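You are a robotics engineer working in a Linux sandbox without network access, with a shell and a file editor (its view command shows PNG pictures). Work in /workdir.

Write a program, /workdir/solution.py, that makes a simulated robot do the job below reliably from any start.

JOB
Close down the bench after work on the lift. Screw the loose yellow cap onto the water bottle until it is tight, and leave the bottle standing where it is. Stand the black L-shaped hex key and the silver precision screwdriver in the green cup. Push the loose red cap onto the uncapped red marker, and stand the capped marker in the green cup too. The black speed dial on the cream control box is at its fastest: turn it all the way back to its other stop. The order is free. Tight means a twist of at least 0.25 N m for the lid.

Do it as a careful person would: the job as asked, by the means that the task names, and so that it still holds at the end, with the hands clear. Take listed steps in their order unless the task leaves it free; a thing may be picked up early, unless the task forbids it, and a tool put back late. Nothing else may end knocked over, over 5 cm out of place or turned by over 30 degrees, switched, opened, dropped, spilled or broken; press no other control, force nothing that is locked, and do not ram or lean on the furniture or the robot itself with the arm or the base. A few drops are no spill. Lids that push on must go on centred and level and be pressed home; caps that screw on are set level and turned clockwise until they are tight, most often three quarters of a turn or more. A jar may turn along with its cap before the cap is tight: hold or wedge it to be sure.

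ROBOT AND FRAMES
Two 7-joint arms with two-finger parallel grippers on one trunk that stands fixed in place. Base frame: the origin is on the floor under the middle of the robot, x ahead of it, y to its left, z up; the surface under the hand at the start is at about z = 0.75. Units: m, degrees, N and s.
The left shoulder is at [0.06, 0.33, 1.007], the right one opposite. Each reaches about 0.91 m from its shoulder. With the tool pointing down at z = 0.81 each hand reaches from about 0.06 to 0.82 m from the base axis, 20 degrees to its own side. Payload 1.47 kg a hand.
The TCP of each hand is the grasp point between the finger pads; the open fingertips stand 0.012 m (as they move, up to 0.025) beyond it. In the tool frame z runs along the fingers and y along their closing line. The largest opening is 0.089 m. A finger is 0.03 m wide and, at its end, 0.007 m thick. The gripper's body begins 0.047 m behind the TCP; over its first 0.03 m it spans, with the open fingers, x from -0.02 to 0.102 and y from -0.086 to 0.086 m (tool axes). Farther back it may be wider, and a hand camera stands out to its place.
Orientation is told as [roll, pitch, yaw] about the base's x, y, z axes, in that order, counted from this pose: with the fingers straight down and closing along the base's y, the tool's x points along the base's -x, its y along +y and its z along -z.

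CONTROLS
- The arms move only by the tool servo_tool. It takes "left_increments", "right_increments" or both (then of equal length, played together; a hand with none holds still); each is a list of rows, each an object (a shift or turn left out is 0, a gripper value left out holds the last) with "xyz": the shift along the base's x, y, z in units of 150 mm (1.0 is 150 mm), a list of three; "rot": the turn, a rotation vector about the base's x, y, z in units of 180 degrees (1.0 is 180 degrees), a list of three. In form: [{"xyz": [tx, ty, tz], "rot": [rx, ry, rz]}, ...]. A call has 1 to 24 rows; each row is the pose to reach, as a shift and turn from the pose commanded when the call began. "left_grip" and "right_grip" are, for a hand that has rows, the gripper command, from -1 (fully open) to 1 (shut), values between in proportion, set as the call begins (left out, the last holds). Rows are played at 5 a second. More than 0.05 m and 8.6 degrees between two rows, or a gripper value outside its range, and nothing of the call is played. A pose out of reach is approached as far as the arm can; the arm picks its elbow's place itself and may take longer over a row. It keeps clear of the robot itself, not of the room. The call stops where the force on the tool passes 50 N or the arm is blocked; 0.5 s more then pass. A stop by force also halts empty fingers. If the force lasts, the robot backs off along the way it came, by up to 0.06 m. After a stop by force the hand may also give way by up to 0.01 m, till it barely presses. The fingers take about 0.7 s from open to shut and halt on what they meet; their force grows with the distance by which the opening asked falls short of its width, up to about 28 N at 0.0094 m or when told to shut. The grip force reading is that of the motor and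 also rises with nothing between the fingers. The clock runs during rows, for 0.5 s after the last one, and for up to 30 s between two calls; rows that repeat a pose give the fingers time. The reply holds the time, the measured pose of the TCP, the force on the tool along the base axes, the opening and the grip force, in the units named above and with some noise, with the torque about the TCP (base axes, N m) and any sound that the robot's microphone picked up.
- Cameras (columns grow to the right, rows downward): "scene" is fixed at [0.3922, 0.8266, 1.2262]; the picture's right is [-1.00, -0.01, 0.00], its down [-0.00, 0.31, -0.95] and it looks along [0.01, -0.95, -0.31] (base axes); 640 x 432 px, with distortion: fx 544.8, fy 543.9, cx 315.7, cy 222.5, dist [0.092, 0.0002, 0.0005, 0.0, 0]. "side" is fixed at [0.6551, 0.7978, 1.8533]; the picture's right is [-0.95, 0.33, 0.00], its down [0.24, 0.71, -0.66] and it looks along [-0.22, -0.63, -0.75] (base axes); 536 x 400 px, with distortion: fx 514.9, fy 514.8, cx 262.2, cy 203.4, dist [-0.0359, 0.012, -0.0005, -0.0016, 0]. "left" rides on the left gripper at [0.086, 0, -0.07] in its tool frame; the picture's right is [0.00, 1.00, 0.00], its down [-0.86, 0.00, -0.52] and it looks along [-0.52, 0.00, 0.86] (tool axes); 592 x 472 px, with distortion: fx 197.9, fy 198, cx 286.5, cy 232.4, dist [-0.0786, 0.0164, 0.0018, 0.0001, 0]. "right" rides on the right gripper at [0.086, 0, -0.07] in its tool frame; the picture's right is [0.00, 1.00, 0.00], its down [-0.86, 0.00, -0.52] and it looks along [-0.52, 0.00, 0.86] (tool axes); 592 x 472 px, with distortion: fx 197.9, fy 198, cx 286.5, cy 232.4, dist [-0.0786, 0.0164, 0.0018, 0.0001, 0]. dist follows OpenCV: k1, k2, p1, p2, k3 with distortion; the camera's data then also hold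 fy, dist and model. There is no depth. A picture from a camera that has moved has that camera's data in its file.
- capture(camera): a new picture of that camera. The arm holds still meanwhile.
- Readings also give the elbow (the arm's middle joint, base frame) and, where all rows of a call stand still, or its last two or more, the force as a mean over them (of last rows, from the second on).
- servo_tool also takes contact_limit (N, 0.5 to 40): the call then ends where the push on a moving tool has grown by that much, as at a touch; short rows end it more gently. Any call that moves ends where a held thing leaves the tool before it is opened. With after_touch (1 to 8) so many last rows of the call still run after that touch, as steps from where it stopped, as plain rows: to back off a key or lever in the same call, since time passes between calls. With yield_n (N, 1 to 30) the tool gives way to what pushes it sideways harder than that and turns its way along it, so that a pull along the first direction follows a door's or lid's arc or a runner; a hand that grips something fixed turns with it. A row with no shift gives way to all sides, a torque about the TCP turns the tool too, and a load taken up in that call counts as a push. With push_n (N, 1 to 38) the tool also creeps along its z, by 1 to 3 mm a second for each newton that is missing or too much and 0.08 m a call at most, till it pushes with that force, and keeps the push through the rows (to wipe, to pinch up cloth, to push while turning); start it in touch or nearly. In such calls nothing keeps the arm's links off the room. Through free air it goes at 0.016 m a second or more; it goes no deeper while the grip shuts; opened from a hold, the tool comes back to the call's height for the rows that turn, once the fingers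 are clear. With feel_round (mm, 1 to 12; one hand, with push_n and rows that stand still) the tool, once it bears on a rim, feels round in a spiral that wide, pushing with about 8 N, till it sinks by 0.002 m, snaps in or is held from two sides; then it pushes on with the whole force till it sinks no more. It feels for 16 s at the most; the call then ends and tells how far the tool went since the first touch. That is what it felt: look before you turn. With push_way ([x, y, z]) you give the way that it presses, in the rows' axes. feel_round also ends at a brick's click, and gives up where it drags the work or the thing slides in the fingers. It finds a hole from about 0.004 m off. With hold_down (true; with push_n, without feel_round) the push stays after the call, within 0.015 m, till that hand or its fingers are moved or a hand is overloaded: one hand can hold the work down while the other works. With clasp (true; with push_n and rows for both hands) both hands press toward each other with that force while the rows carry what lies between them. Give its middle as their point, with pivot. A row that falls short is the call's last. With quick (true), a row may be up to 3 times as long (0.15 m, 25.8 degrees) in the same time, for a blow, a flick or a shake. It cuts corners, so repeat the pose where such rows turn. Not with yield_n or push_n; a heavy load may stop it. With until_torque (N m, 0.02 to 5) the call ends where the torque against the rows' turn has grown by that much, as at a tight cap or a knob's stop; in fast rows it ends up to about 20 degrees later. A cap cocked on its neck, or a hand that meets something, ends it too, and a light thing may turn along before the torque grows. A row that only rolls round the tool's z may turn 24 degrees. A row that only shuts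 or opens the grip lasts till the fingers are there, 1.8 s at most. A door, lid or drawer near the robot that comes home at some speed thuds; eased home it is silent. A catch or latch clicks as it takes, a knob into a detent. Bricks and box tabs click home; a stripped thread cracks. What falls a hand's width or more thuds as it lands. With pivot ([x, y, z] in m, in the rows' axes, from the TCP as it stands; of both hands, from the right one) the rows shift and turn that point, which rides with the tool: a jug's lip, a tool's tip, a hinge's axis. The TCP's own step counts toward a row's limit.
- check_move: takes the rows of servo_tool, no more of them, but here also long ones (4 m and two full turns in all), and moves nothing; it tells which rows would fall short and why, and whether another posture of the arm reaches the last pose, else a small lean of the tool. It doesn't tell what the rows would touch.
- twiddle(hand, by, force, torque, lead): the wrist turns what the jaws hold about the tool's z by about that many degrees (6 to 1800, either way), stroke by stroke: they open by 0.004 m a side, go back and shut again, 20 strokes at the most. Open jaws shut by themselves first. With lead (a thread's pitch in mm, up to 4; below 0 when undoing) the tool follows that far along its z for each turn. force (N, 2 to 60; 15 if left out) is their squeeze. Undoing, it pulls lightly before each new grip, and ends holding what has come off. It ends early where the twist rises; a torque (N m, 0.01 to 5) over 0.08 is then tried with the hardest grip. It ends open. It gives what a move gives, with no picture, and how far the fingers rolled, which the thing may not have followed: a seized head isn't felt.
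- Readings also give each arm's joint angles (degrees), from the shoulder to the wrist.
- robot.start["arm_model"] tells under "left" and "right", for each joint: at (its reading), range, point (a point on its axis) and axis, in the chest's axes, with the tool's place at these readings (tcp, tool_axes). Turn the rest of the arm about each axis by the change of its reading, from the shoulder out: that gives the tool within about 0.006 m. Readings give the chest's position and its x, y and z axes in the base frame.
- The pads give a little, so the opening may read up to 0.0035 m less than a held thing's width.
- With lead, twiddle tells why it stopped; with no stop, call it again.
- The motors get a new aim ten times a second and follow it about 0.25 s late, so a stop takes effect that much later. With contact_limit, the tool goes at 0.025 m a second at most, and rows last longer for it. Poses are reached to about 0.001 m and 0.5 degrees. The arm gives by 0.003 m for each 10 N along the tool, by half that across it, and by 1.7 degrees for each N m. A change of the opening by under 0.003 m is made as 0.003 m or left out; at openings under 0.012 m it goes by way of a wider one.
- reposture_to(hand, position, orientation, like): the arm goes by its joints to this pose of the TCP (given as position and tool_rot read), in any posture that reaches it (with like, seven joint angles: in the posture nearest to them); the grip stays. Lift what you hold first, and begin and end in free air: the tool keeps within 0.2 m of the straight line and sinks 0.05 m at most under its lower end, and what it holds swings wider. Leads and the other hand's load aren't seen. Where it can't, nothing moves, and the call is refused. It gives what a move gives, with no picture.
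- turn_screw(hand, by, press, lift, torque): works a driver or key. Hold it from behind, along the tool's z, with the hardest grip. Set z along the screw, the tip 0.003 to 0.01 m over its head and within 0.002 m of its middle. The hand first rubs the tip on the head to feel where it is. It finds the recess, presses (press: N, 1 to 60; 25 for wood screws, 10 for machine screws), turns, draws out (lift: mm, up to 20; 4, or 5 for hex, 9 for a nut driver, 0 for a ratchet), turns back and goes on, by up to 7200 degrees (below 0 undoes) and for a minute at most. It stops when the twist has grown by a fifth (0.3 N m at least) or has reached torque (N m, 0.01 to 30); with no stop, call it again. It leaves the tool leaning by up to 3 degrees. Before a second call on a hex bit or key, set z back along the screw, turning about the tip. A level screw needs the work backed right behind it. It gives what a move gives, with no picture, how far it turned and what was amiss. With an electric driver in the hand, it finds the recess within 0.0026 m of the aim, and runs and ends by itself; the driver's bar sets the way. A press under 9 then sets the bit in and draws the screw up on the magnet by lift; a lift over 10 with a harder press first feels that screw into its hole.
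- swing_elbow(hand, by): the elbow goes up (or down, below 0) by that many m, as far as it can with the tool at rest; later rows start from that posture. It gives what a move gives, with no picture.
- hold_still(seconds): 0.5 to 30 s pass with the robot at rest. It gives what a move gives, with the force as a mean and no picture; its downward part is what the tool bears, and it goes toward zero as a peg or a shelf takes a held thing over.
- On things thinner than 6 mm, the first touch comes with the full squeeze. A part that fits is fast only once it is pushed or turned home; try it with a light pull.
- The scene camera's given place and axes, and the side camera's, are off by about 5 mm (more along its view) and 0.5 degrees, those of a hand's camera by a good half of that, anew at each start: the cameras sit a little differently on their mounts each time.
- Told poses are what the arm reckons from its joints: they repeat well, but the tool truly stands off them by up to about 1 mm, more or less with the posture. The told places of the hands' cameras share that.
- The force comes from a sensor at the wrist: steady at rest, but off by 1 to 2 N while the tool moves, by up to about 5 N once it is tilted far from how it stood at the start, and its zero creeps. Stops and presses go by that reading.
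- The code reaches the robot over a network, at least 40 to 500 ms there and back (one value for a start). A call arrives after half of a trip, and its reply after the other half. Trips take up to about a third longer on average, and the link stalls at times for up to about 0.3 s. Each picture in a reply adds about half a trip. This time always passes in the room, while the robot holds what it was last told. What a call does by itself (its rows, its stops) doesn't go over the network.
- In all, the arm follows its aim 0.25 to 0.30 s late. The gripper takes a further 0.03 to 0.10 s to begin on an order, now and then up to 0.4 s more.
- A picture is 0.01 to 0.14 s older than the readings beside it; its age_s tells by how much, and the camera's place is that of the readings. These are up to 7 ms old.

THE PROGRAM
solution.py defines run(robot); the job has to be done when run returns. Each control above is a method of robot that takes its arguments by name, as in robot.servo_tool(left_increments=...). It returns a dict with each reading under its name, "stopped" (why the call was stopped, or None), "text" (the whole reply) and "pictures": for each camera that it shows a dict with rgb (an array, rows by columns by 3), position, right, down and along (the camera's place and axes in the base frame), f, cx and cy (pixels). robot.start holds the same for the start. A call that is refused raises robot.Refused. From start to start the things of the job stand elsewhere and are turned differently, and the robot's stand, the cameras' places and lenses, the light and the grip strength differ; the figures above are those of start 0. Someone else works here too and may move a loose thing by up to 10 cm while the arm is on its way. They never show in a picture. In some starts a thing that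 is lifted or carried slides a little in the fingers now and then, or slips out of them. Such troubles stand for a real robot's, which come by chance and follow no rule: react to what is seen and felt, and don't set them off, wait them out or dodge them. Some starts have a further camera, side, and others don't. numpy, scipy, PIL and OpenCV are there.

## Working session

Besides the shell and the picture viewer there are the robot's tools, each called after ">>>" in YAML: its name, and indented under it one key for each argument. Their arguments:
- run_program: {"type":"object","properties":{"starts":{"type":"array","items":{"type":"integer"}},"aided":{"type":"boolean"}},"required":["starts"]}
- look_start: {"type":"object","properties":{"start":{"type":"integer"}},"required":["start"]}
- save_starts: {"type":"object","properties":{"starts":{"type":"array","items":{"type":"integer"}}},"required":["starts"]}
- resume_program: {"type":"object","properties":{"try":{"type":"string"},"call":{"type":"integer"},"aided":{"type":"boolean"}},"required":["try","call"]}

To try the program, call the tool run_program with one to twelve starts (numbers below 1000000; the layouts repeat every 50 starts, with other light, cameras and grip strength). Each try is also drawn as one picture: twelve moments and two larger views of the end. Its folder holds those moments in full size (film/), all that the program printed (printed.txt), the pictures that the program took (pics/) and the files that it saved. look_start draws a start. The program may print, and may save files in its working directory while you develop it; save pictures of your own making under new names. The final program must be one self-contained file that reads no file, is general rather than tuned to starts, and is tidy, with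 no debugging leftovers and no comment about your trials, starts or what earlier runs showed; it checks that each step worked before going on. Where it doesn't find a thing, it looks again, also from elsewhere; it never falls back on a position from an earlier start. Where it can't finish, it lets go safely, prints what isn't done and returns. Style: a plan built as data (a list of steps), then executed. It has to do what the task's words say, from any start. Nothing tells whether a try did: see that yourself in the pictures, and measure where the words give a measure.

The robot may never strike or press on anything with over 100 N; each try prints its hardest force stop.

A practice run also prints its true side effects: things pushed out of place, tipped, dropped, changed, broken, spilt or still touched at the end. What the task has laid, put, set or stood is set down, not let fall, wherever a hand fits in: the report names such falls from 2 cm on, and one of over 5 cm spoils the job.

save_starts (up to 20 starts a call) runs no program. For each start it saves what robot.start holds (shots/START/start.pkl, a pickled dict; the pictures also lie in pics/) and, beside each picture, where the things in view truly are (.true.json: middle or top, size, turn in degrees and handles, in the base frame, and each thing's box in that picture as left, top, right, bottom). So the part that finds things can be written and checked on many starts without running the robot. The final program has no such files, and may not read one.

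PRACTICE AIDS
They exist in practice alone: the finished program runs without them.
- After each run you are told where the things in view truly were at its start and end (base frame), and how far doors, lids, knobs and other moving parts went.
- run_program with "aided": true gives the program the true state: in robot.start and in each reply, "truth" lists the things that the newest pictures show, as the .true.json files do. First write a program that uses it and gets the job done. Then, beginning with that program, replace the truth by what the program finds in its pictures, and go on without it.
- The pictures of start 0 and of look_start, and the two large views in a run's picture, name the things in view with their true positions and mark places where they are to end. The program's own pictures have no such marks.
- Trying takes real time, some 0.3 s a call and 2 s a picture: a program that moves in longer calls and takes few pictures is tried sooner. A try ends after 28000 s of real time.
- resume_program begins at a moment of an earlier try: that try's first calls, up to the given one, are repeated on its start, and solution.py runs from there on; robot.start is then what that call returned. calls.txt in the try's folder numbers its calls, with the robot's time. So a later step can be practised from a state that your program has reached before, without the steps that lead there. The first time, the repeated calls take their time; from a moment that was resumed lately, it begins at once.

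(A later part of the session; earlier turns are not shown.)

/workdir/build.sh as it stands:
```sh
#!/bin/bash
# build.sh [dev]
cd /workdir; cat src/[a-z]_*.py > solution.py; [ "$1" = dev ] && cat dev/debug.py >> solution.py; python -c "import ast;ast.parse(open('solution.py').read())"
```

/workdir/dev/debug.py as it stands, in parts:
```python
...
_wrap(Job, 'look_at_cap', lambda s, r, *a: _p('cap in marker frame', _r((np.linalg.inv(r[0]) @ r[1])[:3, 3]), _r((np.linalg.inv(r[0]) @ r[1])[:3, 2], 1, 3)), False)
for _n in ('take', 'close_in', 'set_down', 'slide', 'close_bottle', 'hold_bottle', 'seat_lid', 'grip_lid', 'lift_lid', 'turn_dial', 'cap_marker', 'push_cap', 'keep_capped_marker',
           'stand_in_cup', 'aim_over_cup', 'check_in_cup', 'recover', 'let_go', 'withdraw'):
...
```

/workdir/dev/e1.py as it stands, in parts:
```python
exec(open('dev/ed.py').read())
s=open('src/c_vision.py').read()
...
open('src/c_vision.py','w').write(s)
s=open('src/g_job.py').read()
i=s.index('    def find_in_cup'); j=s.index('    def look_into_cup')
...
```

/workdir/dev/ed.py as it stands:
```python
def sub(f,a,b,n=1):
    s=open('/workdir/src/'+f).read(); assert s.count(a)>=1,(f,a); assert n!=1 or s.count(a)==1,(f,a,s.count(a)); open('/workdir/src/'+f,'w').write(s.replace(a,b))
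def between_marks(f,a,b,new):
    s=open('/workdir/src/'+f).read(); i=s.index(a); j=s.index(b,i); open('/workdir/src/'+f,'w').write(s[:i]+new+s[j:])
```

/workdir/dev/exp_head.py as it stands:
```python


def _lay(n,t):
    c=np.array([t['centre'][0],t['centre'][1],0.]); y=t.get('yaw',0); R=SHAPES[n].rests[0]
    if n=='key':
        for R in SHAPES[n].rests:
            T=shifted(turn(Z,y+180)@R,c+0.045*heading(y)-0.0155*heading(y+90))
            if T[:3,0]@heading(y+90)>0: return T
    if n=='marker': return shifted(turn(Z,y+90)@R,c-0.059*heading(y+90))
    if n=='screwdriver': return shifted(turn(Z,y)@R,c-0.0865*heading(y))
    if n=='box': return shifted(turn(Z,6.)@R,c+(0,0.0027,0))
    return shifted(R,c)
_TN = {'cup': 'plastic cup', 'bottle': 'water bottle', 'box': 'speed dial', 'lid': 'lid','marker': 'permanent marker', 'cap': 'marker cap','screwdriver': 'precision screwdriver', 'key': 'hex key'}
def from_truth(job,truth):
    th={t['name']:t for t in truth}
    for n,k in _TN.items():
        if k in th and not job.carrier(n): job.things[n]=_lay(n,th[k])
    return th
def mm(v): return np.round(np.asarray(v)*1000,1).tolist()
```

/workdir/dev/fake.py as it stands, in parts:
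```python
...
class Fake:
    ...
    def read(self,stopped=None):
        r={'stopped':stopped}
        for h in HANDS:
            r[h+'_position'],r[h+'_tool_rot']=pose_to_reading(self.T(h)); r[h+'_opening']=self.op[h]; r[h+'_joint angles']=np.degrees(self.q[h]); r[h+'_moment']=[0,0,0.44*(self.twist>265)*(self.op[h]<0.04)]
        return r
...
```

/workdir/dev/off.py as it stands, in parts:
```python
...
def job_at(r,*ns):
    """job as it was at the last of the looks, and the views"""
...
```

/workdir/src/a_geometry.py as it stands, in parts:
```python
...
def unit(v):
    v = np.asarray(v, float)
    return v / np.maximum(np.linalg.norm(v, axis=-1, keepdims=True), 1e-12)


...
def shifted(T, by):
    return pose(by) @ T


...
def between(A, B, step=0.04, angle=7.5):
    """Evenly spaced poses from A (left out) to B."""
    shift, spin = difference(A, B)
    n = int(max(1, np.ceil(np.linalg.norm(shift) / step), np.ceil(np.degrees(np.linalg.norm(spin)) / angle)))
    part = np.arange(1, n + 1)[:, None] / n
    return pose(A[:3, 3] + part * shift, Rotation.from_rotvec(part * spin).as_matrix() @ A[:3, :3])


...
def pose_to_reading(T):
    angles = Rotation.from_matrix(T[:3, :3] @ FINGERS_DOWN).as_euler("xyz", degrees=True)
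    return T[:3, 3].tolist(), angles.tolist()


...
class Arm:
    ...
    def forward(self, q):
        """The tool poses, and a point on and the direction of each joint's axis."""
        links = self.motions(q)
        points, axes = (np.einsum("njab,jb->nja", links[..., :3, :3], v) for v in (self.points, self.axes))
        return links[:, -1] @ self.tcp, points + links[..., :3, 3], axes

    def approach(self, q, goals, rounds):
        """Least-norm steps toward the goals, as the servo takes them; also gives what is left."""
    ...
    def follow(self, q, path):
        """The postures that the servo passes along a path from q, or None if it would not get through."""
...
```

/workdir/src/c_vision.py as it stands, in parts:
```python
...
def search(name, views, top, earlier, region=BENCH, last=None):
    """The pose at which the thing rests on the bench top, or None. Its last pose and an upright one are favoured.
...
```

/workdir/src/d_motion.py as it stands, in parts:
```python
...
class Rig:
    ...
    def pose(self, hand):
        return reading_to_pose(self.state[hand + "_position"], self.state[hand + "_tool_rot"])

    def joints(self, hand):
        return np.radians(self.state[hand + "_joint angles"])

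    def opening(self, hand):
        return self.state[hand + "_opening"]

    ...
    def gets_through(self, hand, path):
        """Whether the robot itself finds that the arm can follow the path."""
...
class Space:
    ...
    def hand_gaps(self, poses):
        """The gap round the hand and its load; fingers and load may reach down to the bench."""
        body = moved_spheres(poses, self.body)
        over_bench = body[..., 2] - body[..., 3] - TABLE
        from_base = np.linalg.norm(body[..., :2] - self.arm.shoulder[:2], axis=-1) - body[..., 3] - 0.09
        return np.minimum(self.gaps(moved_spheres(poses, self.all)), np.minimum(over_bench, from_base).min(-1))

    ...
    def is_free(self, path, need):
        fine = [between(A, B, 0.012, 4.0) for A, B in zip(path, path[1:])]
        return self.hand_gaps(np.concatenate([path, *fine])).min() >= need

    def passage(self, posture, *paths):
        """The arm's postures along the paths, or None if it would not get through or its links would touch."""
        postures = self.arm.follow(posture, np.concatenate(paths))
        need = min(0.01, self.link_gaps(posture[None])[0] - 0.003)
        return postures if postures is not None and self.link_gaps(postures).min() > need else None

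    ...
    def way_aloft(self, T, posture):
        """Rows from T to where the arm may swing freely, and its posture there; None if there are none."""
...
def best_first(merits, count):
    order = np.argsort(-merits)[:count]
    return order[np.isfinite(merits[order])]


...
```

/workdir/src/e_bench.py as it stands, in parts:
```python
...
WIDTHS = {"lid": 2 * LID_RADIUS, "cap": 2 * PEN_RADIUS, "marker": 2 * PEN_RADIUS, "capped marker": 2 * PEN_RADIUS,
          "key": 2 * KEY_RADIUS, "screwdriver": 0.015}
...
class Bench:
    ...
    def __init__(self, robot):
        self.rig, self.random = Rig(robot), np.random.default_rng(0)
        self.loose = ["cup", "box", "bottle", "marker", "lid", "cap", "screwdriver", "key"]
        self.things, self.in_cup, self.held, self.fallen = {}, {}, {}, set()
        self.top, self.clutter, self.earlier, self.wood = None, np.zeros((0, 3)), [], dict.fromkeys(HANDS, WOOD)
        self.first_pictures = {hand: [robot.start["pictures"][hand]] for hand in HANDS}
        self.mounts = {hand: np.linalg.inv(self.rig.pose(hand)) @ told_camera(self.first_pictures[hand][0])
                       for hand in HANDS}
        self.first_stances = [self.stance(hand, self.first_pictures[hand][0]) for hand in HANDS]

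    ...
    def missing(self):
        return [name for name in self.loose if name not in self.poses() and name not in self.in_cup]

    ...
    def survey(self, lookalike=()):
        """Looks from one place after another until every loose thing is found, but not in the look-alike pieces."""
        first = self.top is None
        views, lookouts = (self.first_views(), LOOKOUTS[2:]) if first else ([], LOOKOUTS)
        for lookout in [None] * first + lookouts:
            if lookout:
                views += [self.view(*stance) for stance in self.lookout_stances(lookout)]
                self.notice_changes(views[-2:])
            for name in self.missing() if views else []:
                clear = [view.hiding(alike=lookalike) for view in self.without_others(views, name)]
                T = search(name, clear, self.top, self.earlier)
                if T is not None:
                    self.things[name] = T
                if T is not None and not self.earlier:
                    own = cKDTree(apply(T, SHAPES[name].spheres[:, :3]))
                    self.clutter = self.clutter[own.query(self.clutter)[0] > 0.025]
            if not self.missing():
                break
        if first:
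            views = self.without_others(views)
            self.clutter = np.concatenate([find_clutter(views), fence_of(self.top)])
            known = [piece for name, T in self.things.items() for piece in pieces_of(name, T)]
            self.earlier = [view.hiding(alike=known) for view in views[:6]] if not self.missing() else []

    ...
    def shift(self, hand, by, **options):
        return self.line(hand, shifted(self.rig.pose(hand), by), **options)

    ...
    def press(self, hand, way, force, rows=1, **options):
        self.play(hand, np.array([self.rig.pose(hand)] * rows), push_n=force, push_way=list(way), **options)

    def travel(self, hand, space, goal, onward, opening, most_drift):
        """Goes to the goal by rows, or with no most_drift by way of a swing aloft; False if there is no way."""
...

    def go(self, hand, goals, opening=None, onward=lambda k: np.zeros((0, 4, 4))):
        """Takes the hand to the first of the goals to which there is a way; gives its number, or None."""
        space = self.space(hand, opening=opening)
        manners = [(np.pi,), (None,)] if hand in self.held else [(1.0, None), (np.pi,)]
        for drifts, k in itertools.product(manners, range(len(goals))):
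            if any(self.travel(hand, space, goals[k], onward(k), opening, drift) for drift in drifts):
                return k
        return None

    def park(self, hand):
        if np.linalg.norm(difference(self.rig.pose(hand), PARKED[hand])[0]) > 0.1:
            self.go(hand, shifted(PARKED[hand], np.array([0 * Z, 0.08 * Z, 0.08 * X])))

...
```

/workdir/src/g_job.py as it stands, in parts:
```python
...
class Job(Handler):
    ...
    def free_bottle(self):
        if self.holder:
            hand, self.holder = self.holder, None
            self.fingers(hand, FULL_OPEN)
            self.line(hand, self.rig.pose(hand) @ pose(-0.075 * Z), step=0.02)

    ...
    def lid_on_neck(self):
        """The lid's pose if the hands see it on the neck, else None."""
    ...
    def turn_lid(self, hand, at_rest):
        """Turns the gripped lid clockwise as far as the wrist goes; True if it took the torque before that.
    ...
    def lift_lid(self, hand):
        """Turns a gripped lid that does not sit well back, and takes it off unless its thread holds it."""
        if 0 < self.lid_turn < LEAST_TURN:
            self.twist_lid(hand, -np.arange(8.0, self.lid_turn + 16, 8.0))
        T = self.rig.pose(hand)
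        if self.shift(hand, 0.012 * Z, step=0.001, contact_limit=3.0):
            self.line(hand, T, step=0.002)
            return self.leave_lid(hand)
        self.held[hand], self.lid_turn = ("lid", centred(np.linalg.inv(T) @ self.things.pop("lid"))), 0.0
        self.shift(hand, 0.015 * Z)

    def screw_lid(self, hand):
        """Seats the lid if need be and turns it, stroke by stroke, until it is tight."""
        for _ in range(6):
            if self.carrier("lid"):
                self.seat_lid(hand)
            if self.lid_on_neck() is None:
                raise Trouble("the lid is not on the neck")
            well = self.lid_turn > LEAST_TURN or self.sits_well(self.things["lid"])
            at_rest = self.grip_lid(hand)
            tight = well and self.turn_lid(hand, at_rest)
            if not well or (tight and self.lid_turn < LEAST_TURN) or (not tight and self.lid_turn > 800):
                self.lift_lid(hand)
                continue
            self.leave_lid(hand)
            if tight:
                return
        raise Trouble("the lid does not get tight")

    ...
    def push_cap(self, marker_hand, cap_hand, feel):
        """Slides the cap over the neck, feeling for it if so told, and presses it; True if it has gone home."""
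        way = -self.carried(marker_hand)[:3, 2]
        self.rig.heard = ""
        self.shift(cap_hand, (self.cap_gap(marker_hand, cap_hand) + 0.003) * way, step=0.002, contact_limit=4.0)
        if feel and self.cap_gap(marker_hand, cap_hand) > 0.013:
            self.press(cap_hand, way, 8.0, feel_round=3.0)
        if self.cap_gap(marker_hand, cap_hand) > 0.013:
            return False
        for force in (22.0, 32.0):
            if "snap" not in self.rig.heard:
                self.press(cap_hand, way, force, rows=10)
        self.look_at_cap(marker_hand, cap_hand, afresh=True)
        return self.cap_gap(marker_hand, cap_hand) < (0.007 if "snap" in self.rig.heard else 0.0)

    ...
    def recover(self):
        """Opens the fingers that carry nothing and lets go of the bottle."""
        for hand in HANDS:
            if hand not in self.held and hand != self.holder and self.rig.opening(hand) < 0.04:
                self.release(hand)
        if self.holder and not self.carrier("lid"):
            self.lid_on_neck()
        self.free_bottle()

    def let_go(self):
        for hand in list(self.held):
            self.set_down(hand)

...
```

```bash
cd /workdir && python - <<'E'
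exec(open('dev/ed.py').read())
between_marks('e_bench.py','    def go(self','    def park','''    def get_clear(self, hand):
        """Moves a hand that is hemmed in to a freer place nearby; False if it is free as it is, or finds no way."""
        space, start, posture = self.space(hand), self.rig.pose(hand), self.rig.joints(hand)
        if space.way_aloft(start, posture):
            return False
        sizes = self.random.random((800, 1))
        shifts = self.random.uniform((-0.2, -0.2, 0.02), (0.2, 0.2, 0.2), (800, 3)) * sizes
        spins = Rotation.from_rotvec(self.random.normal(0.0, 0.4, (800, 3)) * sizes).as_matrix()
        goals = pose(start[:3, 3] + shifts, spins @ start[:3, :3])
        merits = space.merits(goals) + 10 * shifts[:, 2] - 5 * shifts @ unit(start[:3, 3] - space.arm.shoulder)
        for goal in goals[best_first(merits, 300)]:
            path = between(start, goal, 0.02)
            if (space.is_free(np.array([start, goal]), min(0.004, space.hand_gaps(start) - 0.002))
                    and space.passage(posture, path) is not None and self.rig.gets_through(hand, path)):
                return not self.play(hand, path, contact_limit=6.0)
        return False

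    def go(self, hand, goals, opening=None, onward=lambda k: np.zeros((0, 4, 4))):
        """Takes the hand to the first of the goals to which there is a way; gives its number, or None."""
        manners = [(np.pi,), (None,)] if hand in self.held else [(1.0, None), (np.pi,)]
        for _ in range(4 if len(goals) else 0):
            space = self.space(hand, opening=opening)
            for drifts, k in itertools.product(manners, range(len(goals))):
                if any(self.travel(hand, space, goals[k], onward(k), opening, drift) for drift in drifts):
                    return k
            if not self.get_clear(hand):
                break
        return None

''')
sub('g_job.py','''                self.press(cap_hand, way, force, rows=10)
''','''                self.press(cap_hand, way, force, rows=10)
        self.press(cap_hand, way, 4.0, rows=6)
''')
sub('g_job.py','''        if self.shift(hand, 0.012 * Z, step=0.001, contact_limit=3.0):''','''        if self.shift(hand, 0.014 * Z, step=0.001, contact_limit=8.0):''')
sub('g_job.py','''            tight = well and self.turn_lid(hand, at_rest)
''','''            well &= self.rig.opening(hand) < WIDTHS["lid"] + 0.001      # a cocked lid holds the fingers wider
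            tight = well and self.turn_lid(hand, at_rest)
''')
E
grep -h -A1 "grip_lid" runs/0[23]*/log.txt | grep -o "op [0-9.]*" | sort | uniq -c
cat > dev/t5.py <<'E'
exec(open('dev/off.py').read())
for r,n,hand in (('031_start53',85,'right'),('031_start50',299,'right')):
    job,vs=job_at(r,n); arm=job.rig.arms[hand]
    job.rig.gets_through=lambda *a:True
    def play(h,path,**k):
        q=arm.follow(job.rig.joints(h),path)[-1]; job.rig.state[h+'_joint angles']=np.degrees(q); job.rig.state[h+'_position'],job.rig.state[h+'_tool_rot']=pose_to_reading(path[-1]); print(' ->',mm(path[-1][:3,3]),path[-1][:3,2].round(2),np.degrees(q).round()); return ''
    job.play=play
    T=job.rig.pose(hand); q=job.rig.joints(hand); print(mm(arm.forward(q[None])[0][0][:3,3]-T[:3,3]))
    g=shifted(T,0.02*unit((arm.shoulder-T[:3,3])*(1,1,0)))
    for rounds in (2,8,20): qq,e=arm.approach(q[None],g[None],rounds); print(np.degrees(qq).round(),e)
    for k in range(4):
        t0=time.time(); ok=job.get_clear(hand); print(ok,time.time()-t0)
        if not ok: break
    print('aloft',job.space(hand).way_aloft(job.rig.pose(hand),job.rig.joints(hand)) is not None)
E
python dev/t5.py; dev/L 031_start53 . 900 | grep -n "does not go down" | head -1;  dev/L 031_start53 . 900 | grep -B24 -m1 "does not go down" | cut -c1-150
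```

```text
      1 op 19.6
      6 op 31.1
      7 op 31.2
      5 op 31.3
      9 op 31.4
      9 op 31.5
      7 op 31.6
      9 op 31.7
      2 op 33.6
[0.2, -0.1, -0.1]
[[ 50.  63.  10.  13.  -6. 115.  13.]] [0.01233071]
[[ 51.  72.   9.  -5.  -7. 121.  12.]] [9.54986873e-09]
[[ 51.  72.   9.  -5.  -7. 121.  12.]] [6.22347013e-16]
 -> [323.9, 108.1, 1042.4] [-0.09 -0.42 -0.9 ] [ 55.  32.  13.  60. -12. 113.   3.]
True 3.8779685497283936
False 0.6370530128479004
aloft True
[0.5, -0.4, -0.2]
[[ 42.  52. -11.  59.  10.  67. 154.]] [0.00019937]
[[ 42.  53. -11.  59.  10.  67. 154.]] [4.70523127e-12]
[[ 42.  53. -11.  59.  10.  67. 154.]] [5.18207882e-16]
 -> [648.9, -86.1, 988.7] [ 0.32  0.23 -0.92] [ 32.  17. -12. 100.  14.  42. 126.]
True 1.2550485134124756
False 0.02597522735595703
aloft True
399:703  1691  TROUBLE the key does not go down into the cup
652  1565  NO ROUTE right 0
652  1565  set_down right
658  1583  . r 16 rows {cl: 3.0} -> [532.3,-233.4,777.8] op 5.6 F [-0.5,-0.4,-0.2] M [0.12,0.02,-0.12] ST16 the forc  []
661  1585  refit key at [488,-208,753] err [1,0.1,0.8] dyaw -0.4
661  1585  take key
661  1585  take key
666  1613  close_in right key
667  1613  refit key at [487,-208,753] err [0,0,0.8] dyaw -0.1
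670  1617  refit key at [487,-208,753] err [-0,-0.4,0.8] dyaw 0.0
674  1624  . r 8 rows {push_n: 3,push_way: [-0,-0,-1]} -> [498.8,-197.6,779.2] op 12.8 F [-3.4,-1.5,4.3] M [0.02,-0.22,0.16] 
675  1625  . r 1 rows {right_grip: 1.0} -> [499.3,-197,778.9] op 6.1 F [-1.8,-0.5,3.3] M [0.02,-0.21,0.15] 
676  1626  slide right
679  1629  . r 3 rows {cl: 3.0} -> [493.3,-200.9,778.8] op 6.1 F [-1.8,-0.4,-0.2] M [0.03,-0.23,0.15] ST2 the force  []
682  1631  refit key at [481,-210,751] err [-0.6,-0.1,-0.8] dyaw 0.2
685  1657  close_in right key
686  1657  refit key at [483,-210,751] err [0.7,-0.4,-0.8] dyaw 0.0
689  1661  refit key at [482,-211,751] err [0.2,-0.7,-0.8] dyaw 0.1
693  1669  . r 8 rows {push_n: 3,push_way: [-0,-0,-1]} -> [525.8,-236.3,777.8] op 12.8 F [-2.5,-1.3,4.3] M [0.18,0.07,-0.16] 
694  1670  . r 1 rows {right_grip: 1.0} -> [526.4,-236.7,777.7] op 5.6 F [-1.7,-1.3,3.9] M [0.15,0.03,-0.14] 
695  1671  aim_over_cup right
695  1671  NO ROUTE right 0
695  1671  set_down right
700  1688  . r 16 rows {cl: 3.0} -> [484.8,-258.5,777.6] op 5.6 F [-1.7,-0.2,-0.4] M [-0.03,-0.17,0.2] ST16 the forc  []
703  1691  refit key at [499,-308,753] err [-0.4,0,0.8] dyaw 0.5
703  1691  TROUBLE the key does not go down into the cup
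```

```bash
cd /workdir && python - <<'E'
exec(open('dev/ed.py').read())
sub('e_bench.py','''        self.things, self.in_cup, self.held, self.fallen = {}, {}, {}, set()
''','''        self.things, self.in_cup, self.held, self.fallen, self.lost = {}, {}, {}, set(), []
''')
sub('e_bench.py','''                break
        if first:
''','''                break
        self.lost = self.missing()
        if first:
''')
sub('g_job.py','''        """Opens the fingers that carry nothing and lets go of the bottle."""''','''        """Opens the fingers that carry nothing and lets go of the bottle; frees both hands to look for a lost thing."""''')
sub('g_job.py','''            self.lid_on_neck()
        self.free_bottle()

''','''            self.lid_on_neck()
        self.free_bottle()
        if self.lost:
            self.let_go()

''')
E
./build.sh dev; grep -n "" src/*.py | awk -F: '{l=length($0)-length($1)-length($2)-2; if(l>120) print $1":"$2, l}'
```

```text
src/b_shapes.py:110 121
src/g_job.py:317 121
src/g_job.py:445 123
```

>>> run_program:
  starts: [50,53,54,58,59,60,61,62]
  aided: true

```text
start 50: the program ran to its end; ended at 612 s after 282 calls; force stops 0; side effects: none; picture: runs/032_start50/film.png
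truly, at the start (base frame, m): water bottle middle [0.534, -0.026, 0.856], turned 8.0 degrees; hex key middle [0.342, 0.097, 0.752], turned 86.0 degrees; plastic cup middle [0.439, -0.018, 0.8], turned 14.0 degrees; permanent marker middle [0.449, 0.1, 0.759], turned -90.0 degrees; precision screwdriver middle [0.409, -0.152, 0.759], turned -161.0 degrees; speed dial middle [0.742, 0.097, 0.804], turned to 70.0 degrees (shut 0.0, open 70.0); marker cap middle [0.37, 0.261, 0.773], turned -90.0 degrees; short test block middle [0.65, 0.3, 0.787], turned -93.0 degrees
truly, at the end (base frame, m): water bottle middle [0.535, -0.026, 0.856], turned 7.0 degrees; hex key middle [0.447, -0.008, 0.801], turned 159.0 degrees; plastic cup middle [0.438, -0.016, 0.8], turned 11.0 degrees; permanent marker middle [0.425, -0.021, 0.813], turned 131.0 degrees; precision screwdriver middle [0.459, -0.015, 0.836], turned 41.0 degrees; speed dial middle [0.742, 0.097, 0.804], turned to 0.0 degrees (shut 0.0, open 70.0); network plug tab middle [0.434, -0.559, 0.77], turned to -0.0 degrees (shut 0.0, open 14.0); ctrl key middle [0.43, -0.601, 0.774], slid to -0.0 (shut 0.0, open 0.002); network plug middle [0.434, -0.558, 0.762], turned -174.0 degrees; fn key middle [0.432, -0.622, 0.774], slid to -0.0 (shut 0.0, open 0.002); shift key middle [0.449, -0.608, 0.774], slid to -0.0 (shut 0.0, open 0.002); super key middle [0.434, -0.64, 0.774], slid to -0.0 (shut 0.0, open 0.002); caps key middle [0.467, -0.601, 0.774], slid to -0.0 (shut 0.0, open 0.002); z key middle [0.452, -0.638, 0.774], slid to -0.0 (shut 0.0, open 0.002); alt key middle [0.436, -0.659, 0.774], slid to -0.0 (shut 0.0, open 0.002); tab key middle [0.485, -0.597, 0.774], slid to -0.0 (shut 0.0, open 0.002)
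truly, parts that move: speed dial turns from 0 (shut) to 70 (open) degrees: 70 at the start, -0 to 70 on the way, 0 at the end; power switch turns from 0 (shut) to 20 (open) degrees: 20 at the start, 20 to 20 on the way, 20 at the end; down button slides from 0 (shut) to 3 (open) mm: -0 at the start, -0 to -0 on the way, -0 at the end; probe button slides from 0 (shut) to 3 (open) mm: -0 at the start, -0 to -0 on the way, -0 at the end; up button slides from 0 (shut) to 3 (open) mm: -0 at the start, -0 to -0 on the way, -0 at the end; ctrl key slides from 0 (shut) to 2 (open) mm: -0 at the start, -0 to -0 on the way, -0 at the end; backtick key slides from 0 (shut) to 2 (open) mm: -0 at the start, -0 to -0 on the way, -0 at the end; tab key slides from 0 (shut) to 2 (open) mm: -0 at the start, -0 to -0 on the way, -0 at the end
done: screw the lid onto the bottle
done: turn the speed dial to slow
done: stand the hex key in the cup
done: stand the screwdriver in the cup
done: push the cap onto the marker
done: stand the marker in the cup

start 53: the program ran to its end; ended at 466 s after 213 calls; force stops 0; side effects: none; picture: runs/032_start53/film.png
truly, at the start (base frame, m): water bottle middle [0.456, 0.172, 0.856], turned 38.0 degrees; hex key middle [0.462, 0.321, 0.752], turned 82.0 degrees; plastic cup middle [0.57, 0.1, 0.8], turned -90.0 degrees; permanent marker middle [0.449, 0.05, 0.759], turned -90.0 degrees; precision screwdriver middle [0.564, -0.183, 0.759], turned 84.0 degrees; speed dial middle [0.742, 0.047, 0.804], turned to 70.0 degrees (shut 0.0, open 70.0); marker cap middle [0.37, 0.211, 0.773], turned -90.0 degrees; usb stick middle [0.614, -0.067, 0.754], turned -20.0 degrees
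truly, at the end (base frame, m): water bottle middle [0.456, 0.172, 0.856], turned 37.0 degrees; hex key middle [0.559, 0.103, 0.798], turned -87.0 degrees; plastic cup middle [0.57, 0.101, 0.8], turned -91.0 degrees; permanent marker middle [0.559, 0.095, 0.813], turned -90.0 degrees; precision screwdriver middle [0.583, 0.101, 0.837], turned -2.0 degrees; speed dial middle [0.742, 0.047, 0.804], turned to -0.0 degrees (shut 0.0, open 70.0); network plug tab middle [0.434, -0.609, 0.77], turned to -0.0 degrees (shut 0.0, open 14.0); network plug middle [0.434, -0.608, 0.762], turned -174.0 degrees; ctrl key middle [0.43, -0.651, 0.774], slid to -0.0 (shut 0.0, open 0.002); fn key middle [0.432, -0.672, 0.774], slid to -0.0 (shut 0.0, open 0.002); shift key middle [0.449, -0.658, 0.774], slid to -0.0 (shut 0.0, open 0.002); caps key middle [0.467, -0.651, 0.774], slid to -0.0 (shut 0.0, open 0.002); super key middle [0.434, -0.69, 0.774], slid to -0.0 (shut 0.0, open 0.002); tab key middle [0.485, -0.647, 0.774], slid to -0.0 (shut 0.0, open 0.002); z key middle [0.452, -0.688, 0.774], slid to -0.0 (shut 0.0, open 0.002); a key middle [0.47, -0.677, 0.774], slid to -0.0 (shut 0.0, open 0.002)
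truly, parts that move: speed dial turns from 0 (shut) to 70 (open) degrees: 70 at the start, -0 to 70 on the way, -0 at the end; power switch turns from 0 (shut) to 20 (open) degrees: 20 at the start, 20 to 20 on the way, 20 at the end; down button slides from 0 (shut) to 3 (open) mm: -0 at the start, -0 to -0 on the way, -0 at the end; backtick key slides from 0 (shut) to 2 (open) mm: -0 at the start, -0 to -0 on the way, -0 at the end; ctrl key slides from 0 (shut) to 2 (open) mm: -0 at the start, -0 to -0 on the way, -0 at the end; probe button slides from 0 (shut) to 3 (open) mm: -0 at the start, -0 to -0 on the way, -0 at the end; up button slides from 0 (shut) to 3 (open) mm: -0 at the start, -0 to -0 on the way, -0 at the end; cycle button slides from 0 (shut) to 3 (open) mm: -0 at the start, -0 to -0 on the way, -0 at the end
done: screw the lid onto the bottle
done: turn the speed dial to slow
done: stand the hex key in the cup
done: stand the screwdriver in the cup
done: push the cap onto the marker
done: stand the marker in the cup

start 54: the program ran to its end; ended at 543 s after 260 calls; force stops 0; side effects: none; picture: runs/032_start54/film.png
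truly, at the start (base frame, m): water bottle middle [0.49, -0.06, 0.856], turned 0.0 degrees; hex key middle [0.453, 0.132, 0.752], turned -114.0 degrees; plastic cup middle [0.616, 0.076, 0.8], turned -172.0 degrees; permanent marker middle [0.499, 0.05, 0.759], turned -90.0 degrees; precision screwdriver middle [0.512, -0.24, 0.759], turned -93.0 degrees; speed dial middle [0.792, 0.047, 0.804], turned to 70.0 degrees (shut 0.0, open 70.0); marker cap middle [0.42, 0.211, 0.773], turned -90.0 degrees
truly, at the end (base frame, m): water bottle middle [0.49, -0.06, 0.856], turned 0.0 degrees; hex key middle [0.627, 0.073, 0.799], turned 158.0 degrees; plastic cup middle [0.616, 0.076, 0.8], turned -172.0 degrees; permanent marker middle [0.632, 0.076, 0.813], turned 87.0 degrees; precision screwdriver middle [0.597, 0.091, 0.841], turned 178.0 degrees; speed dial middle [0.792, 0.047, 0.804], turned to 0.0 degrees (shut 0.0, open 70.0); network plug tab middle [0.484, -0.609, 0.77], turned to -0.0 degrees (shut 0.0, open 14.0); network plug middle [0.484, -0.608, 0.762], turned -174.0 degrees; ctrl key middle [0.48, -0.651, 0.774], slid to -0.0 (shut 0.0, open 0.002); fn key middle [0.482, -0.672, 0.774], slid to -0.0 (shut 0.0, open 0.002); shift key middle [0.499, -0.658, 0.774], slid to -0.0 (shut 0.0, open 0.002); super key middle [0.484, -0.69, 0.774], slid to -0.0 (shut 0.0, open 0.002); caps key middle [0.517, -0.651, 0.774], slid to -0.0 (shut 0.0, open 0.002); z key middle [0.502, -0.688, 0.774], slid to -0.0 (shut 0.0, open 0.002); alt key middle [0.486, -0.709, 0.774], slid to -0.0 (shut 0.0, open 0.002); tab key middle [0.535, -0.647, 0.774], slid to -0.0 (shut 0.0, open 0.002)
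truly, parts that move: speed dial turns from 0 (shut) to 70 (open) degrees: 70 at the start, -0 to 70 on the way, 0 at the end; down button slides from 0 (shut) to 3 (open) mm: -0 at the start, -0 to -0 on the way, -0 at the end; power switch turns from 0 (shut) to 20 (open) degrees: 20 at the start, 20 to 20 on the way, 20 at the end; probe button slides from 0 (shut) to 3 (open) mm: -0 at the start, -0 to -0 on the way, -0 at the end; up button slides from 0 (shut) to 3 (open) mm: -0 at the start, -0 to -0 on the way, -0 at the end; cycle button slides from 0 (shut) to 3 (open) mm: -0 at the start, -0 to -0 on the way, -0 at the end; emergency stop slides from 0 (shut) to 7 (open) mm: 0 at the start, 0 to 0 on the way, 0 at the end; tab key slides from 0 (shut) to 2 (open) mm: -0 at the start, -0 to -0 on the way, -0 at the end
stand the hex key in the cup: the key slipped from the fingers
done: screw the lid onto the bottle
done: turn the speed dial to slow
done: stand the hex key in the cup
done: stand the screwdriver in the cup
done: push the cap onto the marker
done: stand the marker in the cup

start 58: the program ran to its end; ended at 561 s after 245 calls; force stops 0; side effects: none; picture: runs/032_start58/film.png
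truly, at the start (base frame, m): water bottle middle [0.32, -0.209, 0.856], turned -100.0 degrees; hex key middle [0.346, 0.265, 0.752], turned -97.0 degrees; plastic cup middle [0.453, -0.09, 0.8], turned 68.0 degrees; permanent marker middle [0.399, 0.0, 0.759], turned -90.0 degrees; precision screwdriver middle [0.34, -0.465, 0.759], turned -95.0 degrees; speed dial middle [0.692, -0.003, 0.804], turned to 70.0 degrees (shut 0.0, open 70.0); marker cap middle [0.32, 0.161, 0.773], turned -90.0 degrees; short test block middle [0.6, 0.2, 0.787], turned -93.0 degrees
truly, at the end (base frame, m): water bottle middle [0.32, -0.209, 0.856], turned -101.0 degrees; hex key middle [0.456, -0.106, 0.799], turned 125.0 degrees; plastic cup middle [0.453, -0.092, 0.8], turned 68.0 degrees; permanent marker middle [0.448, -0.108, 0.813], turned 148.0 degrees; precision screwdriver middle [0.436, -0.077, 0.84], turned 126.0 degrees; speed dial middle [0.692, -0.003, 0.804], turned to -0.0 degrees (shut 0.0, open 70.0); lid middle [0.32, -0.209, 0.96], turned -157.0 degrees; network plug tab middle [0.384, -0.659, 0.77], turned to -0.0 degrees (shut 0.0, open 14.0); network plug middle [0.384, -0.658, 0.762], turned -174.0 degrees; ctrl key middle [0.38, -0.701, 0.774], slid to -0.0 (shut 0.0, open 0.002); shift key middle [0.399, -0.708, 0.774], slid to -0.0 (shut 0.0, open 0.002); caps key middle [0.417, -0.701, 0.774], slid to -0.0 (shut 0.0, open 0.002); fn key middle [0.382, -0.722, 0.774], slid to -0.0 (shut 0.0, open 0.002); tab key middle [0.435, -0.697, 0.774], slid to -0.0 (shut 0.0, open 0.002); backtick key middle [0.453, -0.69, 0.774], slid to -0.0 (shut 0.0, open 0.002); super key middle [0.384, -0.74, 0.774], slid to -0.0 (shut 0.0, open 0.002)
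truly, parts that move: speed dial turns from 0 (shut) to 70 (open) degrees: 70 at the start, -0 to 70 on the way, -0 at the end; power switch turns from 0 (shut) to 20 (open) degrees: 20 at the start, 20 to 20 on the way, 20 at the end; down button slides from 0 (shut) to 3 (open) mm: -0 at the start, -0 to -0 on the way, -0 at the end; probe button slides from 0 (shut) to 3 (open) mm: -0 at the start, -0 to -0 on the way, -0 at the end; up button slides from 0 (shut) to 3 (open) mm: -0 at the start, -0 to -0 on the way, -0 at the end; cycle button slides from 0 (shut) to 3 (open) mm: -0 at the start, -0 to -0 on the way, -0 at the end; emergency stop slides from 0 (shut) to 7 (open) mm: 0 at the start, 0 to 0 on the way, 0 at the end; backtick key slides from 0 (shut) to 2 (open) mm: -0 at the start, -0 to -0 on the way, -0 at the end
done: screw the lid onto the bottle
done: turn the speed dial to slow
done: stand the hex key in the cup
done: stand the screwdriver in the cup
done: push the cap onto the marker
done: stand the marker in the cup

start 59: the program ran to its end; ended at 538 s after 246 calls; force stops 0; side effects: none; picture: runs/032_start59/film.png
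truly, at the start (base frame, m): water bottle middle [0.514, -0.297, 0.856], turned -95.0 degrees; hex key middle [0.431, 0.302, 0.752], turned -33.0 degrees; plastic cup middle [0.428, 0.185, 0.8], turned 109.0 degrees; permanent marker middle [0.399, 0.0, 0.759], turned -90.0 degrees; precision screwdriver middle [0.406, -0.195, 0.759], turned -87.0 degrees; speed dial middle [0.692, -0.003, 0.804], turned to 70.0 degrees (shut 0.0, open 70.0); marker cap middle [0.32, 0.161, 0.773], turned -90.0 degrees; usb stick middle [0.564, -0.117, 0.754], turned -20.0 degrees
truly, at the end (base frame, m): water bottle middle [0.513, -0.297, 0.856], turned -95.0 degrees; hex key middle [0.423, 0.184, 0.798], turned 78.0 degrees; plastic cup middle [0.428, 0.185, 0.8], turned 109.0 degrees; permanent marker middle [0.417, 0.172, 0.813], turned -82.0 degrees; precision screwdriver middle [0.435, 0.178, 0.837], turned -67.0 degrees; speed dial middle [0.692, -0.003, 0.804], turned to -0.0 degrees (shut 0.0, open 70.0); lid middle [0.513, -0.297, 0.96], turned 16.0 degrees; network plug tab middle [0.384, -0.659, 0.77], turned to -0.0 degrees (shut 0.0, open 14.0); network plug middle [0.384, -0.658, 0.762], turned -174.0 degrees; ctrl key middle [0.38, -0.701, 0.774], slid to -0.0 (shut 0.0, open 0.002); shift key middle [0.399, -0.708, 0.774], slid to -0.0 (shut 0.0, open 0.002); caps key middle [0.417, -0.701, 0.774], slid to -0.0 (shut 0.0, open 0.002); fn key middle [0.382, -0.722, 0.774], slid to -0.0 (shut 0.0, open 0.002); tab key middle [0.435, -0.697, 0.774], slid to -0.0 (shut 0.0, open 0.002); backtick key middle [0.453, -0.69, 0.774], slid to -0.0 (shut 0.0, open 0.002); super key middle [0.384, -0.74, 0.774], slid to -0.0 (shut 0.0, open 0.002)
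truly, parts that move: speed dial turns from 0 (shut) to 70 (open) degrees: 70 at the start, -0 to 70 on the way, -0 at the end; power switch turns from 0 (shut) to 20 (open) degrees: 20 at the start, 20 to 20 on the way, 20 at the end; down button slides from 0 (shut) to 3 (open) mm: -0 at the start, -0 to -0 on the way, -0 at the end; up button slides from 0 (shut) to 3 (open) mm: -0 at the start, -0 to -0 on the way, -0 at the end; probe button slides from 0 (shut) to 3 (open) mm: -0 at the start, -0 to -0 on the way, -0 at the end; cycle button slides from 0 (shut) to 3 (open) mm: -0 at the start, -0 to -0 on the way, -0 at the end; emergency stop slides from 0 (shut) to 7 (open) mm: 0 at the start, 0 to 0 on the way, 0 at the end; caps key slides from 0 (shut) to 2 (open) mm: -0 at the start, -0 to -0 on the way, -0 at the end
done: screw the lid onto the bottle
done: turn the speed dial to slow
done: stand the hex key in the cup
done: stand the screwdriver in the cup
done: push the cap onto the marker
done: stand the marker in the cup

start 60: the program ran to its end; ended at 493 s after 233 calls; force stops 0; side effects: none; picture: runs/032_start60/film.png
truly, at the start (base frame, m): water bottle middle [0.538, 0.01, 0.856], turned -175.0 degrees; hex key middle [0.48, 0.448, 0.752], turned 68.0 degrees; plastic cup middle [0.481, 0.185, 0.8], turned 51.0 degrees; permanent marker middle [0.449, 0.1, 0.759], turned -90.0 degrees; precision screwdriver middle [0.37, -0.164, 0.759], turned -95.0 degrees; speed dial middle [0.742, 0.097, 0.804], turned to 70.0 degrees (shut 0.0, open 70.0); marker cap middle [0.37, 0.261, 0.773], turned -90.0 degrees
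truly, at the end (base frame, m): water bottle middle [0.538, 0.01, 0.856], turned -175.0 degrees; hex key middle [0.489, 0.202, 0.801], turned -124.0 degrees; plastic cup middle [0.481, 0.185, 0.8], turned 51.0 degrees; permanent marker middle [0.495, 0.201, 0.818], turned -126.0 degrees; precision screwdriver middle [0.463, 0.188, 0.834], turned 152.0 degrees; speed dial middle [0.742, 0.097, 0.804], turned to -0.0 degrees (shut 0.0, open 70.0); network plug tab middle [0.434, -0.559, 0.77], turned to -0.0 degrees (shut 0.0, open 14.0); ctrl key middle [0.43, -0.601, 0.774], slid to -0.0 (shut 0.0, open 0.002); network plug middle [0.434, -0.558, 0.762], turned -174.0 degrees; fn key middle [0.432, -0.622, 0.774], slid to -0.0 (shut 0.0, open 0.002); shift key middle [0.449, -0.608, 0.774], slid to -0.0 (shut 0.0, open 0.002); super key middle [0.434, -0.64, 0.774], slid to -0.0 (shut 0.0, open 0.002); caps key middle [0.467, -0.601, 0.774], slid to -0.0 (shut 0.0, open 0.002); z key middle [0.453, -0.638, 0.774], slid to -0.0 (shut 0.0, open 0.002); alt key middle [0.436, -0.659, 0.774], slid to -0.0 (shut 0.0, open 0.002); tab key middle [0.485, -0.597, 0.774], slid to -0.0 (shut 0.0, open 0.002)
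truly, parts that move: speed dial turns from 0 (shut) to 70 (open) degrees: 70 at the start, -0 to 70 on the way, -0 at the end; power switch turns from 0 (shut) to 20 (open) degrees: 20 at the start, 20 to 20 on the way, 20 at the end; down button slides from 0 (shut) to 3 (open) mm: -0 at the start, -0 to -0 on the way, -0 at the end; probe button slides from 0 (shut) to 3 (open) mm: -0 at the start, -0 to -0 on the way, -0 at the end; up button slides from 0 (shut) to 3 (open) mm: -0 at the start, -0 to -0 on the way, -0 at the end; ctrl key slides from 0 (shut) to 2 (open) mm: -0 at the start, -0 to -0 on the way, -0 at the end; backtick key slides from 0 (shut) to 2 (open) mm: -0 at the start, -0 to -0 on the way, -0 at the end; tab key slides from 0 (shut) to 2 (open) mm: -0 at the start, -0 to -0 on the way, -0 at the end
done: screw the lid onto the bottle
done: turn the speed dial to slow
done: stand the hex key in the cup
done: stand the screwdriver in the cup
done: push the cap onto the marker
done: stand the marker in the cup

start 61: the program ran to its end; ended at 492 s after 237 calls; force stops 0; side effects: none; picture: runs/032_start61/film.png
truly, at the start (base frame, m): water bottle middle [0.422, 0.104, 0.856], turned -179.0 degrees; hex key middle [0.385, 0.318, 0.752], turned -4.0 degrees; plastic cup middle [0.534, 0.126, 0.8], turned -66.0 degrees; permanent marker middle [0.449, 0.0, 0.759], turned -90.0 degrees; precision screwdriver middle [0.331, -0.288, 0.759], turned 93.0 degrees; speed dial middle [0.742, -0.003, 0.804], turned to 70.0 degrees (shut 0.0, open 70.0); marker cap middle [0.37, 0.161, 0.773], turned -90.0 degrees; short test block middle [0.65, 0.2, 0.787], turned -93.0 degrees
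truly, at the end (base frame, m): water bottle middle [0.423, 0.104, 0.856], turned -180.0 degrees; hex key middle [0.543, 0.136, 0.798], turned -102.0 degrees; plastic cup middle [0.534, 0.126, 0.8], turned -66.0 degrees; permanent marker middle [0.547, 0.133, 0.813], turned -29.0 degrees; precision screwdriver middle [0.542, 0.103, 0.841], turned -54.0 degrees; speed dial middle [0.743, -0.004, 0.804], turned to 0.0 degrees (shut 0.0, open 70.0); network plug tab middle [0.434, -0.659, 0.77], turned to -0.0 degrees (shut 0.0, open 14.0); network plug middle [0.434, -0.658, 0.762], turned -174.0 degrees; ctrl key middle [0.43, -0.701, 0.774], slid to -0.0 (shut 0.0, open 0.002); shift key middle [0.449, -0.708, 0.774], slid to -0.0 (shut 0.0, open 0.002); fn key middle [0.432, -0.722, 0.774], slid to -0.0 (shut 0.0, open 0.002); caps key middle [0.467, -0.701, 0.774], slid to -0.0 (shut 0.0, open 0.002); tab key middle [0.485, -0.697, 0.774], slid to -0.0 (shut 0.0, open 0.002); super key middle [0.434, -0.74, 0.774], slid to -0.0 (shut 0.0, open 0.002); backtick key middle [0.503, -0.69, 0.774], slid to -0.0 (shut 0.0, open 0.002); z key middle [0.452, -0.738, 0.774], slid to -0.0 (shut 0.0, open 0.002)
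truly, parts that move: speed dial turns from 0 (shut) to 70 (open) degrees: 70 at the start, -0 to 70 on the way, 0 at the end; power switch turns from 0 (shut) to 20 (open) degrees: 20 at the start, 20 to 20 on the way, 20 at the end; down button slides from 0 (shut) to 3 (open) mm: -0 at the start, -0 to -0 on the way, -0 at the end; probe button slides from 0 (shut) to 3 (open) mm: -0 at the start, -0 to -0 on the way, -0 at the end; up button slides from 0 (shut) to 3 (open) mm: -0 at the start, -0 to -0 on the way, -0 at the end; cycle button slides from 0 (shut) to 3 (open) mm: -0 at the start, -0 to -0 on the way, -0 at the end; emergency stop slides from 0 (shut) to 7 (open) mm: 0 at the start, 0 to 0 on the way, 0 at the end; parts scale tare button slides from 0 (shut) to 2 (open) mm: -0 at the start, -0 to -0 on the way, -0 at the end
done: screw the lid onto the bottle
done: turn the speed dial to slow
done: stand the hex key in the cup
done: stand the screwdriver in the cup
done: push the cap onto the marker
done: stand the marker in the cup

start 62: the program ran to its end; ended at 742 s after 308 calls; force stops 0; side effects: none; picture: runs/032_start62/film.png
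truly, at the start (base frame, m): water bottle middle [0.458, -0.058, 0.856], turned 1.0 degrees; hex key middle [0.556, 0.257, 0.752], turned -95.0 degrees; plastic cup middle [0.489, 0.143, 0.8], turned -73.0 degrees; permanent marker middle [0.449, 0.05, 0.759], turned -90.0 degrees; precision screwdriver middle [0.36, -0.194, 0.759], turned -132.0 degrees; speed dial middle [0.742, 0.047, 0.804], turned to 70.0 degrees (shut 0.0, open 70.0); marker cap middle [0.37, 0.211, 0.773], turned -90.0 degrees; usb stick middle [0.614, -0.067, 0.754], turned -20.0 degrees; lid middle [0.65, -0.15, 0.756], turned -90.0 degrees
truly, at the end (base frame, m): water bottle middle [0.457, -0.058, 0.856], turned 2.0 degrees; hex key middle [0.478, 0.155, 0.8], turned -53.0 degrees; plastic cup middle [0.489, 0.142, 0.8], turned -73.0 degrees; permanent marker middle [0.474, 0.157, 0.818], turned 180.0 degrees; precision screwdriver middle [0.489, 0.136, 0.837], turned 142.0 degrees; speed dial middle [0.741, 0.048, 0.804], turned to -0.0 degrees (shut 0.0, open 70.0); network plug tab middle [0.434, -0.609, 0.77], turned to -0.0 degrees (shut 0.0, open 14.0); network plug middle [0.434, -0.608, 0.762], turned -174.0 degrees; ctrl key middle [0.43, -0.651, 0.774], slid to -0.0 (shut 0.0, open 0.002); fn key middle [0.432, -0.672, 0.774], slid to -0.0 (shut 0.0, open 0.002); shift key middle [0.449, -0.658, 0.774], slid to -0.0 (shut 0.0, open 0.002); caps key middle [0.467, -0.651, 0.774], slid to -0.0 (shut 0.0, open 0.002); super key middle [0.434, -0.69, 0.774], slid to -0.0 (shut 0.0, open 0.002); tab key middle [0.485, -0.647, 0.774], slid to -0.0 (shut 0.0, open 0.002); z key middle [0.452, -0.688, 0.774], slid to -0.0 (shut 0.0, open 0.002); a key middle [0.47, -0.677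, 0.774], slid to -0.0 (shut 0.0, open 0.002)
truly, parts that move: speed dial turns from 0 (shut) to 70 (open) degrees: 70 at the start, -0 to 70 on the way, -0 at the end; power switch turns from 0 (shut) to 20 (open) degrees: 20 at the start, 20 to 20 on the way, 20 at the end; down button slides from 0 (shut) to 3 (open) mm: -0 at the start, -0 to -0 on the way, -0 at the end; backtick key slides from 0 (shut) to 2 (open) mm: -0 at the start, -0 to -0 on the way, -0 at the end; ctrl key slides from 0 (shut) to 2 (open) mm: -0 at the start, -0 to -0 on the way, -0 at the end; tab key slides from 0 (shut) to 2 (open) mm: -0 at the start, -0 to -0 on the way, -0 at the end; probe button slides from 0 (shut) to 3 (open) mm: -0 at the start, -0 to -0 on the way, -0 at the end; up button slides from 0 (shut) to 3 (open) mm: -0 at the start, -0 to -0 on the way, -0 at the end
screw the lid onto the bottle: the lid slipped from the fingers
stand the hex key in the cup: the key slipped from the fingers
done: screw the lid onto the bottle
done: turn the speed dial to slow
done: stand the hex key in the cup
done: stand the screwdriver in the cup
done: push the cap onto the marker
done: stand the marker in the cup
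```

```bash
cd /workdir && cat > dev/N <<'E'
#!/bin/bash
# dev/N prefix : anything out of the ordinary
for d in runs/$1_*; do r=${d#runs/}; echo "== $r $(grep -c . $d/log.txt) $(grep -h 'turned ' $d/log.txt | sed 's/.*turned//' | tr '\n' ' ') $(grep -h 'END' $d/log.txt | sed 's/.*END//')"
grep -h "TROUBLE\|LEANT\|CRASH\|set_down\|lift_lid\|REFUSED\|None (true\|thud\|NO ROUTE\|dial False\|get_clear\|mouth\|push_cap.*\|feel_round.*way..[^-]" $d/log.txt | grep -v "push_cap" | sed 's/\.0\([],]\)/\1/g; s/, /,/g; s/   */ /g' | cut -c1-${W:-70} | head -${H:-12}
python3 - $d/log.txt <<'P'
import re,sys
for l in open(sys.argv[1]):
    m=re.search(r'(refit|load|neck|in cup|lid on neck|found) (.*)err \[(.*?)\]',l)
    if m:
        e=[abs(float(x)) for x in m[3].split(',')]; lim=12 if m[1] in('in cup',) else 9 if m[1]=='found' else 5
        if max(e)>lim and 'box' not in l: print('  big',re.sub(' +',' ',l.strip())[:110])
n=open(sys.argv[1]).read()
k={w:n.count(w) for w in('push_cap','feel_round','close_in','aim_over_cup','grip_lid')}
if k['push_cap']>1 or k['feel_round']>1 or k['aim_over_cup']>3: print('  ',k)
P
done
E
chmod +x dev/N; sed -i "s/'take', 'close_in'/'get_clear', 'take', 'close_in'/" dev/debug.py; dev/N 032
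```

```text
== 032_start50 139  True 265 twist 0.41   wall 784 cpu 89
146 320 set_down right
  big 129 287 refit screwdriver at [545.0, -87.0, 758.0] err [46.7, 19.6, -0.5] dyaw -178.2
  big 186 409 in cup key sure 0.49 at [431.0, -29.0, 803.0] err [-15.4, -15.4, 0.9] tilt 25/102
   {'push_cap': 2, 'feel_round': 2, 'close_in': 8, 'aim_over_cup': 4, 'grip_lid': 1}
== 032_start53 106  True 265 twist 0.44   wall 589 cpu 78
  big 129 290 load screwdriver match 0.71 at [587.0, 110.0, 962.0] err [0.4, 1.2, 7.0] tilt 7/84 grip [72.4, -2.0, 8
== 032_start54 130  True 264 twist 0.42   wall 689 cpu 91
107 234 TROUBLE the key slipped from the fingers
  big 188 399 in cup key sure 0.46 at [614.0, 71.0, 802.0] err [-12.8, -1.6, 2.9] tilt 16/109
== 032_start58 123  True 266 twist 0.42   wall 735 cpu 68
   {'push_cap': 2, 'feel_round': 1, 'close_in': 5, 'aim_over_cup': 3, 'grip_lid': 1}
== 032_start59 119  True 266 twist 0.40   wall 696 cpu 67
== 032_start60 115  True 268 twist 0.41   wall 689 cpu 75
  big 147 320 in cup key sure 0.47 at [480.0, 189.0, 796.0] err [-6.3, -12.5, -6.0] tilt 28/85
  big 231 487 in cup key sure 0.36 at [471.0, 187.0, 798.0] err [-18.2, -14.9, -2.7] tilt 29/83
   {'push_cap': 1, 'feel_round': 1, 'close_in': 5, 'aim_over_cup': 4, 'grip_lid': 1}
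== 032_start61 118  True 264 twist 0.42   wall 620 cpu 68
== 032_start62 166  True 265 twist 0.43   wall 932 cpu 84
 29 83 TROUBLE the lid slipped from the fingers
 43 110 find_mouth lid
 48 123 mouth True lid [0,0,1] {'name': 'lid','centre': [0.642,-0.285,
 59 147 set_down right
 67 166 find_mouth lid
 70 171 mouth True lid [0,0,1] {'name': 'lid','centre': [0.567,-0.314,
157 374 . l 18 rows {} -> [534.9,274.3,942.2] op 0.0 F [0.5,-1.3,0.3] 
158 378 TROUBLE the key slipped from the fingers
  big 221 530 load screwdriver match 0.63 at [481.0, 127.0, 959.0] err [-0.5, -0.2, 5.9] tilt 12/79 grip [86.1, -0.8
  big 305 730 in cup capped marker sure 0.61 at [480.0, 145.0, 811.0] err [6.5, -12.3, -6.6] tilt 20/7
   {'push_cap': 1, 'feel_round': 1, 'close_in': 8, 'aim_over_cup': 4, 'grip_lid': 1}
```

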